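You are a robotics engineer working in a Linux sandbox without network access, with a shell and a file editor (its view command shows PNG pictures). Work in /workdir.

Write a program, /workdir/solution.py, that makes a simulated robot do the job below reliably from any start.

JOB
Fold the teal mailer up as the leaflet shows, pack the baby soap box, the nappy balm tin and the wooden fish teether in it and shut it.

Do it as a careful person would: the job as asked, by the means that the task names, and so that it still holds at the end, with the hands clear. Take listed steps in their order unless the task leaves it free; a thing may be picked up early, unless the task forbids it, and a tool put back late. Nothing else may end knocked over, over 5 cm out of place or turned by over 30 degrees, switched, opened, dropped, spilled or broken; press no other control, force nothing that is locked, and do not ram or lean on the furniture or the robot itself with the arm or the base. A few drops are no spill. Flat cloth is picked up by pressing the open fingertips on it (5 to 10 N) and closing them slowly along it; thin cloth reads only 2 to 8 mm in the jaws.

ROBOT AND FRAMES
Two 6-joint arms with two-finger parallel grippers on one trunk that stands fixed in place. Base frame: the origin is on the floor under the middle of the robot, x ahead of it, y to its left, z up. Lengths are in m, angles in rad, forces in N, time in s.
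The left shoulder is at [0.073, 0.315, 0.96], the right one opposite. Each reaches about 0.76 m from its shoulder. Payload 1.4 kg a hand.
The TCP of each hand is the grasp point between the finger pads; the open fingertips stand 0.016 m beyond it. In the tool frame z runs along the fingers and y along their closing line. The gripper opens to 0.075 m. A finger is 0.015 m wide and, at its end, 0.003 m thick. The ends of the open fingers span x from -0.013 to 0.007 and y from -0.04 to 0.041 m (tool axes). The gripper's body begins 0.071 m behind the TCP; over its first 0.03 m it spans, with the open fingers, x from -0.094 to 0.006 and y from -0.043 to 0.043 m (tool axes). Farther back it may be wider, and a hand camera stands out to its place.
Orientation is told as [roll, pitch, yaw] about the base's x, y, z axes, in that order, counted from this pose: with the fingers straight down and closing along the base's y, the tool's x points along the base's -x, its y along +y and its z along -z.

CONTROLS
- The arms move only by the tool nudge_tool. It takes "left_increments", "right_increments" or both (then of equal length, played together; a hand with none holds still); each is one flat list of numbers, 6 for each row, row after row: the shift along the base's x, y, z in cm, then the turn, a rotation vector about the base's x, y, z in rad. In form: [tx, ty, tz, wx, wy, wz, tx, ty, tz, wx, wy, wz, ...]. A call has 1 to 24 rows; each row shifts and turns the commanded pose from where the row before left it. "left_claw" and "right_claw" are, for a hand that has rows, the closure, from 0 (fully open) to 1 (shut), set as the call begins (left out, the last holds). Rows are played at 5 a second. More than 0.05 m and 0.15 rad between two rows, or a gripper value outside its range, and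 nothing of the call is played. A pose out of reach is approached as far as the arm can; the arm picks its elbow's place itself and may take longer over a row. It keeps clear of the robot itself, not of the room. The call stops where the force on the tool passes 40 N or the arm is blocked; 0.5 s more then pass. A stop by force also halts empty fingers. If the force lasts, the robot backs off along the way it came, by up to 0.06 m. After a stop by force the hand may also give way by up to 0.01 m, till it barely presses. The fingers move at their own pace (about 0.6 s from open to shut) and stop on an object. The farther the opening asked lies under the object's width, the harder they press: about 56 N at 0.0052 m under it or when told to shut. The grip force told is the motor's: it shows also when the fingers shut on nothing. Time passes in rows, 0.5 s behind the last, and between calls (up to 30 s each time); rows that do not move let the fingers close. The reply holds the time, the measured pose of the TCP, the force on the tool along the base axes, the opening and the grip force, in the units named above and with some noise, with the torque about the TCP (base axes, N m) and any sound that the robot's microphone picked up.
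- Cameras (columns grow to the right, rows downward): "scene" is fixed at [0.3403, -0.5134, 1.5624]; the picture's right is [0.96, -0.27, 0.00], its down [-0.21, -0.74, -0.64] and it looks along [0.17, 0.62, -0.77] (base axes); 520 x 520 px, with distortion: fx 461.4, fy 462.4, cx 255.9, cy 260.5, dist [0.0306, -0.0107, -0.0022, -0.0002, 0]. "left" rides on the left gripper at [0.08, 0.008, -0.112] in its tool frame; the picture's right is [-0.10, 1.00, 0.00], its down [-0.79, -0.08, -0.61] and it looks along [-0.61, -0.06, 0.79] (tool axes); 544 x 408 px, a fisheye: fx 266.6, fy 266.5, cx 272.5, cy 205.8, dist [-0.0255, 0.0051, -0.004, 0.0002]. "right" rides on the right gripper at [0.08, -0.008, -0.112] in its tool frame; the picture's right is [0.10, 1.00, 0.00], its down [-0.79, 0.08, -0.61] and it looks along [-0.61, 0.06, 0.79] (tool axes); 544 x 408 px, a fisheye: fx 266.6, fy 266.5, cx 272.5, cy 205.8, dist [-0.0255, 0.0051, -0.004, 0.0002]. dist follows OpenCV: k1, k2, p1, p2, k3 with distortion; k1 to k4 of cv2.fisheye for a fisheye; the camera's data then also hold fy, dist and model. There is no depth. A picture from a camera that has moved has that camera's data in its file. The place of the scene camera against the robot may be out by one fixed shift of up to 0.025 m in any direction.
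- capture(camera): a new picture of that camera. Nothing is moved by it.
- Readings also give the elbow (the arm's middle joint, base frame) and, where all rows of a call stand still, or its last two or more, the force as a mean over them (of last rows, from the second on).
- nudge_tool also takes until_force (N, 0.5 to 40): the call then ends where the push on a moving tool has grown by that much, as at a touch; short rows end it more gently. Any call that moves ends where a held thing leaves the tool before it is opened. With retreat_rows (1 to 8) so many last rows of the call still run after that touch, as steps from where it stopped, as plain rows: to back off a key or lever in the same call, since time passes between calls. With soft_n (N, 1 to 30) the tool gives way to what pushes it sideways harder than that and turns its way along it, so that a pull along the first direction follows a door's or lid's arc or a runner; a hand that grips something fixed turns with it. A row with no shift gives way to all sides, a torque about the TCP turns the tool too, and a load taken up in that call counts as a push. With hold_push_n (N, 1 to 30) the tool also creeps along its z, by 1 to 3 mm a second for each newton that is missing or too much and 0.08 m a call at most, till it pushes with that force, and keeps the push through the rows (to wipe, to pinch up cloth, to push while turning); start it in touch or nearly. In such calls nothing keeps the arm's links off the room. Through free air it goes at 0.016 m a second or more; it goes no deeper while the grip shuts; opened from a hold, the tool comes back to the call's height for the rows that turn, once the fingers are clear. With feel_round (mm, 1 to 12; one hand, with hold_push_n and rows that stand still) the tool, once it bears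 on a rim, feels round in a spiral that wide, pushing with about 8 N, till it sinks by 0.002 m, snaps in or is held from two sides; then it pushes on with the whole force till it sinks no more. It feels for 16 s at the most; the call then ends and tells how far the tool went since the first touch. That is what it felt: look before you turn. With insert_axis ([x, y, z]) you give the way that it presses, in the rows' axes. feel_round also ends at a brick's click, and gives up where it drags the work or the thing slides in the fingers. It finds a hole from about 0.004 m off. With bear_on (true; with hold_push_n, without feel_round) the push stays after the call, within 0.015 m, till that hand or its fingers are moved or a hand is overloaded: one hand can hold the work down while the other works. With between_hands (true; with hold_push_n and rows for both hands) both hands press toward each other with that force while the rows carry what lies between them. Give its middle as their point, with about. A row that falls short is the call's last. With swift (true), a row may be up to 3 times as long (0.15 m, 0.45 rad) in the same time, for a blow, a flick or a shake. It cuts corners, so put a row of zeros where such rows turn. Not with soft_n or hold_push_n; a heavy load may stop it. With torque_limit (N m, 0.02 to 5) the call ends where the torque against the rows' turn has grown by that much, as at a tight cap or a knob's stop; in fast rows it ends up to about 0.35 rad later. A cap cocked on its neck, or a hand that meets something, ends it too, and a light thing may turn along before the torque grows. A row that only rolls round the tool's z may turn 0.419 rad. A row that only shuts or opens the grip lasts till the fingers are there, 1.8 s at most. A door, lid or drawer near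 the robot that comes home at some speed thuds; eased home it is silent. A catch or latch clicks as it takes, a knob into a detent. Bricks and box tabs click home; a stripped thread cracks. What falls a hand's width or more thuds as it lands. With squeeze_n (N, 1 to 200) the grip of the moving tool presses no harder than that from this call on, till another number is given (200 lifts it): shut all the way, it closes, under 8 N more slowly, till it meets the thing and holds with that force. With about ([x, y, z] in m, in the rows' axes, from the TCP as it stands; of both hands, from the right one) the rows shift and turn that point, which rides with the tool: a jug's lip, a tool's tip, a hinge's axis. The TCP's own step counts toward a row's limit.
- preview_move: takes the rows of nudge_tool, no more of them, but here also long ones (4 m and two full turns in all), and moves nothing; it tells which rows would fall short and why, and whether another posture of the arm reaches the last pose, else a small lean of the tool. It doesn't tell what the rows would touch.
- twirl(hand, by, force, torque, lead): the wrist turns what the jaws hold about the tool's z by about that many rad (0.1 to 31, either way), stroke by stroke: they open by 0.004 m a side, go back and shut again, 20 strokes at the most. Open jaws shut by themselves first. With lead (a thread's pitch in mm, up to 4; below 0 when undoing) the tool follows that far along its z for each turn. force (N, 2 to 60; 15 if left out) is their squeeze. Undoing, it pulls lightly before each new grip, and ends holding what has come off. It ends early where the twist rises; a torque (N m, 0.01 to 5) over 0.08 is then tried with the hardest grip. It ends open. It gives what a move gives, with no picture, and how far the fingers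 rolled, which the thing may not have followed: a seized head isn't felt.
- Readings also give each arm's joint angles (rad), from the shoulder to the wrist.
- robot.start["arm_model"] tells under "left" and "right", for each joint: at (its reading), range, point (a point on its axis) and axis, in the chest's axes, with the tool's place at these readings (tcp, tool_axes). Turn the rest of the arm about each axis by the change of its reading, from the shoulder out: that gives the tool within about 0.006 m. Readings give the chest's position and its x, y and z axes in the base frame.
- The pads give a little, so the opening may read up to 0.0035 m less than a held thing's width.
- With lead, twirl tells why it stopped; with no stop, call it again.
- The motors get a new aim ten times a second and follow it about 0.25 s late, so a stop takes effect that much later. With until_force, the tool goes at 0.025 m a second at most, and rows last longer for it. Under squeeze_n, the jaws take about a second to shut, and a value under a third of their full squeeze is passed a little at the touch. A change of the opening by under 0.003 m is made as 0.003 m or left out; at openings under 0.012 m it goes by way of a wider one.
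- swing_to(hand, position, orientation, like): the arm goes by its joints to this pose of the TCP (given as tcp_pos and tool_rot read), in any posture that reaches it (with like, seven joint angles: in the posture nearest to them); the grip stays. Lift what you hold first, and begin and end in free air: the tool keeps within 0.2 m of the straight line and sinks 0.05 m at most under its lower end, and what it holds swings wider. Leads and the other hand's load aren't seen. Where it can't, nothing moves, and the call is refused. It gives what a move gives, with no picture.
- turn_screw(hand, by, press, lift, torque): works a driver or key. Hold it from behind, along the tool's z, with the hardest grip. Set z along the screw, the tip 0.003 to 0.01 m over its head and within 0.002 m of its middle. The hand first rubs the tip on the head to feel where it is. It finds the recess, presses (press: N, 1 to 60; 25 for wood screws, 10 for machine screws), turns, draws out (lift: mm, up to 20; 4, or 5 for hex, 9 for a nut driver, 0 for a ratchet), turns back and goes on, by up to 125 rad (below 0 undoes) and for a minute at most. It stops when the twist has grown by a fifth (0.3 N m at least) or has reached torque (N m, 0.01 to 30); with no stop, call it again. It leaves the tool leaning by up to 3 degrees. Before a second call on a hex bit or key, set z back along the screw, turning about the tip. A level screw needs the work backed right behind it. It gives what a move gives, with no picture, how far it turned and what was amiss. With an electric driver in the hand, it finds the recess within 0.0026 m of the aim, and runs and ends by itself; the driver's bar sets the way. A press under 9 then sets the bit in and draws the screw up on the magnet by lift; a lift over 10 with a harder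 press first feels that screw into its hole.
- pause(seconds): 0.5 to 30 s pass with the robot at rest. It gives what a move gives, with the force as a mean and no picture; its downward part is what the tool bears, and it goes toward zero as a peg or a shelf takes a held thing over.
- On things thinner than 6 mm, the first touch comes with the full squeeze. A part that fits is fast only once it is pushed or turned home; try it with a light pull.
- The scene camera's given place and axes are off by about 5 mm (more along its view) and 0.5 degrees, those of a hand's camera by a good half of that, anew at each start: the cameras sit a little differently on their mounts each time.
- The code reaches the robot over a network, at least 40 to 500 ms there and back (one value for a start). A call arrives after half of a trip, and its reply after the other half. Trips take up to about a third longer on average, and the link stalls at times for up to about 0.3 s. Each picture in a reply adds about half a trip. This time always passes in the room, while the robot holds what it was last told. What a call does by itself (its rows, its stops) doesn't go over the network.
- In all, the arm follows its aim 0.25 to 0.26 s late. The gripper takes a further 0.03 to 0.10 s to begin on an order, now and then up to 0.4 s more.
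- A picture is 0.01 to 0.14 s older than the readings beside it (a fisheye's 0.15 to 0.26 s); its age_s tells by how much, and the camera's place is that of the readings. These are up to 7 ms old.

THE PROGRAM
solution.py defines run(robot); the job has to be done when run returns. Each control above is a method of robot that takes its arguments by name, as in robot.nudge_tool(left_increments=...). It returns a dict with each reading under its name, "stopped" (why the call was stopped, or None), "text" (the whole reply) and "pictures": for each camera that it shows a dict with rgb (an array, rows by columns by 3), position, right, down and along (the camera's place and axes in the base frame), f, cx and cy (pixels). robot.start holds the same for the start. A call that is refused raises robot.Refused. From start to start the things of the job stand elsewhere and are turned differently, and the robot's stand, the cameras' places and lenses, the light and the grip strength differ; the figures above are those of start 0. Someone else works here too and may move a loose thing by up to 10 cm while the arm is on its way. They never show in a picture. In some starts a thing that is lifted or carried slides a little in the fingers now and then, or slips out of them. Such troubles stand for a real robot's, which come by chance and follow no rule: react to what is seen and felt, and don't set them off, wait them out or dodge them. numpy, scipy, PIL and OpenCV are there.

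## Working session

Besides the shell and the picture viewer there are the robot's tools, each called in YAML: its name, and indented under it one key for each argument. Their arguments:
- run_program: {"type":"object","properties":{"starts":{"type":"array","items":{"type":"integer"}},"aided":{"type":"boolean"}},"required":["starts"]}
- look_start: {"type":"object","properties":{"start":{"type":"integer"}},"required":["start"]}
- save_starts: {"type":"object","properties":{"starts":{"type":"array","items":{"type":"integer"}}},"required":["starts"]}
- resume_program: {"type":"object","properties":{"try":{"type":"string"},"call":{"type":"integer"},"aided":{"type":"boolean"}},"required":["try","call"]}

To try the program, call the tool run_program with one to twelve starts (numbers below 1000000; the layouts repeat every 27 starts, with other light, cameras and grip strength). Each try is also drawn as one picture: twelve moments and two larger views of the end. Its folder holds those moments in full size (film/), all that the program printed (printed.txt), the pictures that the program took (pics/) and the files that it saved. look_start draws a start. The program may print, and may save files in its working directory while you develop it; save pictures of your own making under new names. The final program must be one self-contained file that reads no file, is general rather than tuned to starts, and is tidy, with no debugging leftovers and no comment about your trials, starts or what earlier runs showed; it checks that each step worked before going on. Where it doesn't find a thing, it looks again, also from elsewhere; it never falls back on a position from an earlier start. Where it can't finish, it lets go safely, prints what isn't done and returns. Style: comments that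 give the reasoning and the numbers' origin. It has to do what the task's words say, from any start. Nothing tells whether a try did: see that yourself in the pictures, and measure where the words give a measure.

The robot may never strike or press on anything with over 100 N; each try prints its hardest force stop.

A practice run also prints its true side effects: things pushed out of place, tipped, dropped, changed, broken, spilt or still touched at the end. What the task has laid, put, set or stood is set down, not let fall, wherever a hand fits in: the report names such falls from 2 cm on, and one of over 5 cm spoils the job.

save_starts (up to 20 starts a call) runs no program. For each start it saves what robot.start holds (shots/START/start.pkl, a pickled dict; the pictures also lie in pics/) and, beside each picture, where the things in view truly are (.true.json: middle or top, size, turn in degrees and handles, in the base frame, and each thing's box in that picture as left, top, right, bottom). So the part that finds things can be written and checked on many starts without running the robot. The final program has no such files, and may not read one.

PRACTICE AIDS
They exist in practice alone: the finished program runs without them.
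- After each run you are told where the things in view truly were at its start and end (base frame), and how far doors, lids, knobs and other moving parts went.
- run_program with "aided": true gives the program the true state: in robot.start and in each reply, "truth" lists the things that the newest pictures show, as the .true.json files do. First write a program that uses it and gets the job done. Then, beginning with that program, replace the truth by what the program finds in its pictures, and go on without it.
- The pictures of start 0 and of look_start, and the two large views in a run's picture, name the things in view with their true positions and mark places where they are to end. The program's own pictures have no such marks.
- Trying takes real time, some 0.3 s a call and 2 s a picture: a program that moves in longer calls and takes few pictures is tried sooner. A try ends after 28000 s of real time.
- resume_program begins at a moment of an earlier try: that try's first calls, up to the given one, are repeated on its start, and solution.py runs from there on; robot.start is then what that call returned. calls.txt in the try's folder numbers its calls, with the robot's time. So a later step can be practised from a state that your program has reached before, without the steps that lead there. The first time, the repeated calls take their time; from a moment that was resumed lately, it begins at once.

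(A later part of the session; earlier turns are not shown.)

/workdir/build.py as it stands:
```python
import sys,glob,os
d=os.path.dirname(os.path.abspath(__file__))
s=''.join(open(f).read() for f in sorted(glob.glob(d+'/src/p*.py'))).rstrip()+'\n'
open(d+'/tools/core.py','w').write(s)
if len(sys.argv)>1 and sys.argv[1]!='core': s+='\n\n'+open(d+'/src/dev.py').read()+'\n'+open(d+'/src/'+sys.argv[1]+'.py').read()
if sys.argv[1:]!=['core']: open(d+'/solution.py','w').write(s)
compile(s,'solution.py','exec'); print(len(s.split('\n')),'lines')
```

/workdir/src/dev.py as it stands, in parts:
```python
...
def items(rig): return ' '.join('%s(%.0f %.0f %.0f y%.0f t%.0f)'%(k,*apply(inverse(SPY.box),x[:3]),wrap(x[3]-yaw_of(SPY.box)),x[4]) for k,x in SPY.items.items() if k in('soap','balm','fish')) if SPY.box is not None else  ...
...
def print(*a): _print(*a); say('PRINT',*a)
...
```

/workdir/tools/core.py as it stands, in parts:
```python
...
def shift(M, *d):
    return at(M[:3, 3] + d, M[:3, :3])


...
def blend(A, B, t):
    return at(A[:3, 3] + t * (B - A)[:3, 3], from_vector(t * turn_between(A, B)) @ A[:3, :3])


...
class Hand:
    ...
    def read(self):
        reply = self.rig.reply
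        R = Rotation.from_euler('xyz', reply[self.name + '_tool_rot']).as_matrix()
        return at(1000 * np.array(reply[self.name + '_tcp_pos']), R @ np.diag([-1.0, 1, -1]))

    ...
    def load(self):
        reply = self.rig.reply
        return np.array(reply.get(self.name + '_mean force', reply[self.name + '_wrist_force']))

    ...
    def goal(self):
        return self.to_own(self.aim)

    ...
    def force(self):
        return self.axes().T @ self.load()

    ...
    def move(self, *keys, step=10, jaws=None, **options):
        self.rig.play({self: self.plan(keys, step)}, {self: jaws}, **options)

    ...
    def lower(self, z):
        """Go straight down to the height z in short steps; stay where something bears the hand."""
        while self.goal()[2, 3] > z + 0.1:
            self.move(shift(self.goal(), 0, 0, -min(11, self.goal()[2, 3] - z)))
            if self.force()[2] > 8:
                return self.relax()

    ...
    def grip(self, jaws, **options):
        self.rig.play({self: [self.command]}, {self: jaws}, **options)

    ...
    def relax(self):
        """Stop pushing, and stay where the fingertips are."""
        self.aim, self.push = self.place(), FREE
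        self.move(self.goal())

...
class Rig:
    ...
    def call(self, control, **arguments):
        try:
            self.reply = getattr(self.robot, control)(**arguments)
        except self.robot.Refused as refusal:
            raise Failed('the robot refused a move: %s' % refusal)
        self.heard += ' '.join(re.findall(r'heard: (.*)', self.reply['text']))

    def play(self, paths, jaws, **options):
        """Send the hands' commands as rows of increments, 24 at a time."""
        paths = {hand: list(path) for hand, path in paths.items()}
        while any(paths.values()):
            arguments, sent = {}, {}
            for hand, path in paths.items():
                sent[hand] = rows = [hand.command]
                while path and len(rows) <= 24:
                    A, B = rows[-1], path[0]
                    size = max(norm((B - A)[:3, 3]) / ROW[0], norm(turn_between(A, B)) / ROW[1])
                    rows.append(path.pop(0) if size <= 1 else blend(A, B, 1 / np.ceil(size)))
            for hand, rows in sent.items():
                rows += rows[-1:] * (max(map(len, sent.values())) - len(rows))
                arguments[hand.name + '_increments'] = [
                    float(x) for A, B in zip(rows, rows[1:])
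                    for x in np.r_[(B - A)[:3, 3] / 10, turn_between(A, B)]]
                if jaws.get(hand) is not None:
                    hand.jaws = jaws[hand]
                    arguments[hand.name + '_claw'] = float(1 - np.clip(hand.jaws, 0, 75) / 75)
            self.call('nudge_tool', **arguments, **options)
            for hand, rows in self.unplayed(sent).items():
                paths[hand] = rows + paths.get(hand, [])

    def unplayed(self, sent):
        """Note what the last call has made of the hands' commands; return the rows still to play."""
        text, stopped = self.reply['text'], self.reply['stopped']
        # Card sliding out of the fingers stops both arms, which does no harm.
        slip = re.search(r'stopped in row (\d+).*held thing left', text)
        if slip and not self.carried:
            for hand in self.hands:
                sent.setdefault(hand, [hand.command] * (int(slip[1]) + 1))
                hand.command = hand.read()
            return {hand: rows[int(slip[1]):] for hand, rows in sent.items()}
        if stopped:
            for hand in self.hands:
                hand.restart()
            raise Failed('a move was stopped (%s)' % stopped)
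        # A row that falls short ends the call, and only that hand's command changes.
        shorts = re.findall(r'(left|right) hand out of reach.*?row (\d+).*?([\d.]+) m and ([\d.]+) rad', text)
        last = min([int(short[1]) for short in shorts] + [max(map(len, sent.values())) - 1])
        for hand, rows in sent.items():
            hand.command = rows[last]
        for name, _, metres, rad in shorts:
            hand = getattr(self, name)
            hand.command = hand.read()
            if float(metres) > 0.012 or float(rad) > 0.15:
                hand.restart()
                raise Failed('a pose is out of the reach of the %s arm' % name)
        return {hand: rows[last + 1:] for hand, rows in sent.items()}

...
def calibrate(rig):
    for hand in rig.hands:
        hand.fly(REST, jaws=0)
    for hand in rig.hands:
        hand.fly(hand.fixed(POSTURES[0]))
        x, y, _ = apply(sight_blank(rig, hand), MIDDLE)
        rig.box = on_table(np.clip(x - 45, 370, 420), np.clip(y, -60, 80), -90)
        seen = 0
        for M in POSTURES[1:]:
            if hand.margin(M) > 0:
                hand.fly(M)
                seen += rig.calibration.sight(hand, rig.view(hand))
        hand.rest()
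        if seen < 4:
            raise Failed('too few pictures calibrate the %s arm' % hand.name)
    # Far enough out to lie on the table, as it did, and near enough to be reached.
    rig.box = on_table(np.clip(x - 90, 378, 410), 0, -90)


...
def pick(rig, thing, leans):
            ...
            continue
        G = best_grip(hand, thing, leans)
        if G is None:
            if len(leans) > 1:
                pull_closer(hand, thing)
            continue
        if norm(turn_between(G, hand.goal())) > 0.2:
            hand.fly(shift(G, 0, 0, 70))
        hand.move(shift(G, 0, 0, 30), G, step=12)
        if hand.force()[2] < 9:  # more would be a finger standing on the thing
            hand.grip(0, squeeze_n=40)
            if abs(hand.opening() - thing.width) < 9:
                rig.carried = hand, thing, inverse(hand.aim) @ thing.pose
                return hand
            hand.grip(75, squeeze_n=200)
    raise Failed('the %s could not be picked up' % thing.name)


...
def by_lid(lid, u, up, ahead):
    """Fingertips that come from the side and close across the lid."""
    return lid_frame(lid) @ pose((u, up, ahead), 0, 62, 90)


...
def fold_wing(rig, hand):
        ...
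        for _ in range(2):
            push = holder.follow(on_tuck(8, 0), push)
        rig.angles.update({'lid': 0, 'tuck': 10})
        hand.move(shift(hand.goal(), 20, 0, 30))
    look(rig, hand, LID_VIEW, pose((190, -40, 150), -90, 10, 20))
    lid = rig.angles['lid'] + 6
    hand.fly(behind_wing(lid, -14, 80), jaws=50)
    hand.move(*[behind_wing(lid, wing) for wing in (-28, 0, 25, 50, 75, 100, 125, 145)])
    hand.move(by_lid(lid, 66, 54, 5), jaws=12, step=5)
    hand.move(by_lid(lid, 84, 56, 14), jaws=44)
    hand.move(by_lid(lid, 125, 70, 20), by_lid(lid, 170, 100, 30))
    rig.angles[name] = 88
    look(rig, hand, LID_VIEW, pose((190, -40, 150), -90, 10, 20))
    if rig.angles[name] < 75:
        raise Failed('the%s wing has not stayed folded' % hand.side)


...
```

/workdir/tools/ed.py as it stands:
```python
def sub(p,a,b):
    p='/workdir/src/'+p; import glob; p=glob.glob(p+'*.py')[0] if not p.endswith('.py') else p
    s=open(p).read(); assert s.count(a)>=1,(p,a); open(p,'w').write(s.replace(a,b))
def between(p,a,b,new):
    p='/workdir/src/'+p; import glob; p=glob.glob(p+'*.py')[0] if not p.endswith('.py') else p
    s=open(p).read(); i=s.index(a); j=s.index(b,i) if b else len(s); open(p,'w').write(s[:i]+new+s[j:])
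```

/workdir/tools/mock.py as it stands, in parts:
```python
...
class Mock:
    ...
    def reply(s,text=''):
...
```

```bash
cd /workdir && grep -n "^   ! " runs/121_start*/log.txt | grep -v "heard" | cut -c1-120; python3 - <<'E'
import pickle,numpy as np
for s,(a,b) in {34:(380,432),37:(300,332)}.items():
    L=pickle.load(open('runs/121_start%d/log.pkl'%s,'rb'))['log']
    print(s)
    for l in L:
        if a<=l['n']<=b:
            r=l['r']; print(l['n'],l['tag'],'L',np.round(r['left_wrist_force']),round(1000*r['left_tcp_pos'][2],1),'R',np.round(r['right_wrist_force']),round(1000*r['right_tcp_pos'][2],1))
E
grep "fold_wing:" runs/121_start34/log.txt | sed 's/  */ /g; s/?//g; s/lag //' | tail -6
```

```text
runs/121_start31/log.txt:30:   ! 81 stopped in row 1 (right hand): the held thing left the tool; the commanded pose is n
runs/121_start31/log.txt:77:   ! 209 right hand out of reach, approached as far as the arm can: row 1 (row 1: the arm ca
runs/121_start31/log.txt:132:   ! 303 stopped in row 5 (left hand): the held thing left the tool; the commanded pose is 
runs/121_start31/log.txt:137:   ! 312 stopped in row 2 (left hand): the held thing left the tool; the commanded pose is 
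runs/121_start31/log.txt:192:   ! 414 stopped in row 3 (right hand): the held thing left the tool; the commanded pose is
runs/121_start31/log.txt:197:   ! 423 stopped in row 2 (right hand): the held thing left the tool; the commanded pose is
runs/121_start31/log.txt:305:   ! 577 stopped in row 2 (left hand): the held thing left the tool; the commanded pose is 
runs/121_start33/log.txt:131:   ! 326 stopped in row 5 (left hand): the held thing left the tool; the commanded pose is 
runs/121_start33/log.txt:192:   ! 440 stopped in row 1 (right hand): the held thing left the tool; the commanded pose is
runs/121_start33/log.txt:196:   ! 447 stopped in row 2 (right hand): the held thing left the tool; the commanded pose is
runs/121_start33/log.txt:198:   ! 450 stopped in row 2 (right hand): the held thing left the tool; the commanded pose is
runs/121_start33/log.txt:305:   ! 600 stopped in row 2 (left hand): the held thing left the tool; the commanded pose is 
runs/121_start34/log.txt:123:   ! 286 stopped in row 3 (left hand): the held thing left the tool; the commanded pose is 
runs/121_start34/log.txt:130:   ! 299 stopped in row 2 (left hand): the held thing left the tool; the commanded pose is 
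runs/121_start34/log.txt:185:   ! 402 stopped in row 3 (right hand): the held thing left the tool; the commanded pose is
runs/121_start34/log.txt:190:   ! 411 stopped in row 2 (right hand): the held thing left the tool; the commanded pose is
runs/121_start34/log.txt:198:   ! 426 stopped in row 1 (left hand): the force on the tool passed its limit at 40 N (the 
runs/121_start35/log.txt:135:   ! 333 stopped in row 5 (left hand): the held thing left the tool; the commanded pose is 
runs/121_start35/log.txt:142:   ! 346 stopped in row 2 (left hand): the held thing left the tool; the commanded pose is 
runs/121_start35/log.txt:195:   ! 446 stopped in row 3 (right hand): the held thing left the tool; the commanded pose is
runs/121_start36/log.txt:148:   ! 321 stopped in row 5 (left hand): the held thing left the tool; the commanded pose is 
runs/121_start36/log.txt:150:   ! 324 stopped in row 4 (left hand): the held thing left the tool; the commanded pose is 
runs/121_start36/log.txt:155:   ! 333 stopped in row 2 (left hand): the held thing left the tool; the commanded pose is 
runs/121_start36/log.txt:209:   ! 434 stopped in row 5 (right hand): the held thing left the tool; the commanded pose is
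runs/121_start36/log.txt:214:   ! 443 stopped in row 2 (right hand): the held thing left the tool; the commanded pose is
runs/121_start36/log.txt:325:   ! 603 stopped in row 2 (left hand): the held thing left the tool; the commanded pose is 
runs/121_start37/log.txt:27:   ! 75 stopped in row 7 (left hand): the force on the tool passed its limit at 46 N (the re
runs/121_start37/log.txt:130:   ! 315 stopped in row 3 (left hand): the held thing left the tool; the commanded pose is 
runs/121_start37/log.txt:135:   ! 324 stopped in row 2 (left hand): the held thing left the tool; the commanded pose is 
runs/121_start37/log.txt:136:   ! 325 stopped in row 1 (right hand): the force on the tool passed its limit at 41 N (the
runs/121_start37/log.txt:166:   ! 386 stopped in row 2 (left hand): the held thing left the tool; the commanded pose is 
runs/121_start37/log.txt:220:   ! 487 stopped in row 5 (right hand): the held thing left the tool; the commanded pose is
runs/121_start37/log.txt:222:   ! 490 stopped in row 3 (right hand): the held thing left the tool; the commanded pose is
runs/121_start37/log.txt:227:   ! 499 stopped in row 2 (right hand): the held thing left the tool; the commanded pose is
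runs/121_start37/log.txt:229:   ! 502 stopped in row 2 (right hand): the held thing left the tool; the commanded pose is
runs/121_start38/log.txt:127:   ! 294 stopped in row 5 (left hand): the held thing left the tool; the commanded pose is 
runs/121_start38/log.txt:187:   ! 405 stopped in row 1 (right hand): the held thing left the tool; the commanded pose is
runs/121_start38/log.txt:191:   ! 412 stopped in row 2 (right hand): the held thing left the tool; the commanded pose is
runs/121_start38/log.txt:193:   ! 415 stopped in row 2 (right hand): the held thing left the tool; the commanded pose is
runs/121_start38/log.txt:303:   ! 572 stopped in row 2 (left hand): the held thing left the tool; the commanded pose is 
runs/121_start39/log.txt:125:   ! 286 stopped in row 5 (left hand): the held thing left the tool; the commanded pose is 
runs/121_start39/log.txt:184:   ! 396 stopped in row 3 (right hand): the held thing left the tool; the commanded pose is
runs/121_start39/log.txt:189:   ! 405 stopped in row 2 (right hand): the held thing left the tool; the commanded pose is
34
380 raise_side:1536 L [ 1.  2. 21.] 793.8 R [-1. -0. -2.] 768.3
382 raise_side:1538 L [ 1.  2. 20.] 793.7 R [ 3. -1. -4.] 817.5
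384 raise_side:1540 L [ 1.  2. 21.] 793.7 R [ 0. -2. -0.] 827.2
386 raise_side:1541 L [-0.  2. 20.] 793.7 R [-2. -1. -1.] 853.0
388 raise_side L [-0.  2. 20.] 793.7 R [-2. -3. -1.] 852.9
391 raise_side:1546 L [ 1.  2. 20.] 793.7 R [4. 0. 0.] 851.3
393 raise_side:1547 L [-0.  3. 21.] 793.7 R [-3. -4.  2.] 824.2
395 raise_side:1551 L [ 0.  2. 22.] 793.7 R [2. 2. 0.] 823.7
397 raise_side:1552 L [-0.  2. 19.] 793.7 R [1. 0. 2.] 805.3
399 roll_side:1584 L [-0.  3. 21.] 793.7 R [3. 2. 0.] 807.2
401 roll_side:1584 L [-0.  3. 21.] 793.7 R [ 3.  1. -1.] 811.6
404 roll_side:1584 L [-1.  4. 24.] 792.5 R [-0. -2.  1.] 816.6
406 roll_side:1585 L [ 0.  2. 23.] 792.3 R [ 2.  2. 11.] 799.5
408 roll_side:1586 L [ 1.  2. 22.] 792.3 R [ 2. -0. -0.] 811.4
410 roll_side:1587 L [-0.  3. 23.] 792.3 R [-2. -1.  4.] 778.1
413 roll_side:1589 L [-1.  4. 25.] 789.4 R [-1. -3.  0.] 779.6
415 roll_side:1590 L [-0.  4. 27.] 789.4 R [ 3. -0. -2.] 780.9
417 roll_side:1593 L [ 0.  3. 26.] 789.4 R [ 2.  1. -2.] 780.9
419 roll_side:1597 L [-1.  2. 26.] 789.5 R [1. 0. 8.] 775.2
421 roll_side:1597 L [-0.  2. 26.] 789.5 R [-2. -1.  6.] 771.9
423 roll_side:1597 L [-1.  3. 27.] 789.5 R [-2. -0. 10.] 769.6
425 relax:857 L [-1.  4. 26.] 789.5 R [-1. -1. -4.] 774.2
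427 roll_side:1600 L [ 1.  2. 11.] 795.9 R [-1. -1. -0.] 775.1
429 relax:857 L [2. 1. 1.] 797.2 R [ 0. -1.  0.] 775.1
431 let_go:1920 L [-0. -0.  0.] 796.7 R [-1. -1.  1.] 775.1
37
301 raise_side L [-2.  1. -0.] 854.1 R [-0. -6. 24.] 792.0
304 raise_side:1546 L [2. 0. 0.] 853.1 R [-0. -6. 24.] 792.0
306 raise_side:1547 L [-3.  5.  3.] 825.3 R [-1. -5. 24.] 792.0
308 raise_side:1551 L [ 4. -1.  1.] 822.8 R [-0. -6. 24.] 792.0
310 raise_side:1552 L [0. 1. 3.] 806.3 R [-0. -4. 25.] 792.0
312 roll_side:1584 L [ 2. -2. -0.] 808.9 R [-1. -5. 25.] 792.0
314 roll_side:1584 L [ 0. -1. -0.] 811.4 R [-0. -5. 24.] 792.0
317 roll_side:1584 L [-0.  2.  3.] 812.2 R [ -1. -10.  29.] 787.0
319 roll_side:1585 L [ 1.  3. 17.] 797.9 R [ 0. -9. 29.] 786.8
321 roll_side:1586 L [ 1.  1. -3.] 805.6 R [-0. -7. 28.] 786.7
323 roll_side:1587 L [-2.  2.  4.] 770.2 R [-1. -6. 29.] 786.6
326 roll_side:1589 L [-0.  1.  0.] 772.4 R [-0. -4. 18.] 793.4
328 relax:857 L [0. 1. 0.] 772.5 R [-1. -2. 14.] 794.0
330 let_go:1920 L [ 2. -0. -1.] 771.9 R [-1. -2. 14.] 794.0
332 let_go:1921 L [ 0.  1. -1.] 819.0 R [-1. -3. 13.] 794.0
 #665 fold_wing:1760 l [334 -38 199] [1 1 1] F [1 3 1] op 29.6 
 #678 fold_wing:1770 l [168 104 114] [ 1 2 -1] F [-2 -6 1] op 49.6 
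 #679 fold_wing:1771 l [ 65 55 117] [-3 5 0] F [ 1 -4 1] op 49.6 
 #680 fold_wing:1772 l [ 65 61 117] [ 1 -7 -3] F [0 4 3] op 12.2 
 #681 fold_wing:1773 l [ 84 46 113] [ 0 -1 3] F [-2 2 -2] op 44.1 
 #682 fold_wing:1774 l [170 32 157] [0 1 4] F [ 1 2 -2] op 44.1 
```

```bash
cd /workdir && python3 - <<'E'
import sys; sys.path.insert(0,'tools')
from ed import *
sub('p8',"by_lid(lid, 66, 54, 5), jaws=12, step=5)","by_lid(lid, 66, 54, 3), jaws=7, step=5)  # or it would catch on the side wall")
sub('p8',"rig.angles[name] = 88","rig.angles[name] = 89")
sub('p4',"""            self.call('nudge_tool', **arguments, **options)
            for hand, rows in self.unplayed(sent).items():""","""            before = {hand: hand.read() for hand in self.hands}
            self.call('nudge_tool', **arguments, **options)
            for hand, rows in self.unplayed(sent, before).items():""")
between('p4',"    def unplayed(self, sent):","        if stopped:",'''    def unplayed(self, sent, before):
        """Note what the last call has made of the commands, and return the rows still to play."""
        text, stopped = self.reply['text'], self.reply['stopped']
        # Card sliding out of the fingers does no harm, but it makes each arm stay where it is. A
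        # hand that was only pressing then springs back a little, and has to take up its push again.
        slip = re.search(r'stopped in row (\\d+).*held thing left', text)
        if slip and not self.carried:
            left = {}
            for hand in self.hands:
                if hand in sent:
                    left[hand], hand.command = sent[hand][int(slip[1]):], hand.read()
                else:
                    left[hand] = [blend(before[hand], hand.command, t) for t in (0.5, 0.8, 1)]
                    hand.command = before[hand]
            return left
''')
sub('p5',"""        hand.move(shift(G, 0, 0, 30), G, step=12)
        if hand.force()[2] < 9:  # more would be a finger standing on the thing
""","""        hand.move(shift(G, 0, 0, 22), step=15)
        hand.lower(G[2, 3])
        if hand.goal()[2, 3] < G[2, 3] + 5:  # else a finger stands on the thing
""")
sub('p9',"""    for hand in rig.hands:
        with suppress(Failed):
            hand.relax()
            hand.grip(""","""    for hand in sorted(rig.hands, key=lambda hand: -hand.push[2]):  # the one that holds down last
        with suppress(Failed):
            hand.relax()
    for hand in rig.hands:
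        with suppress(Failed):
            hand.grip(""")
E
python3 build.py x_all
```

```text
2125 lines
```

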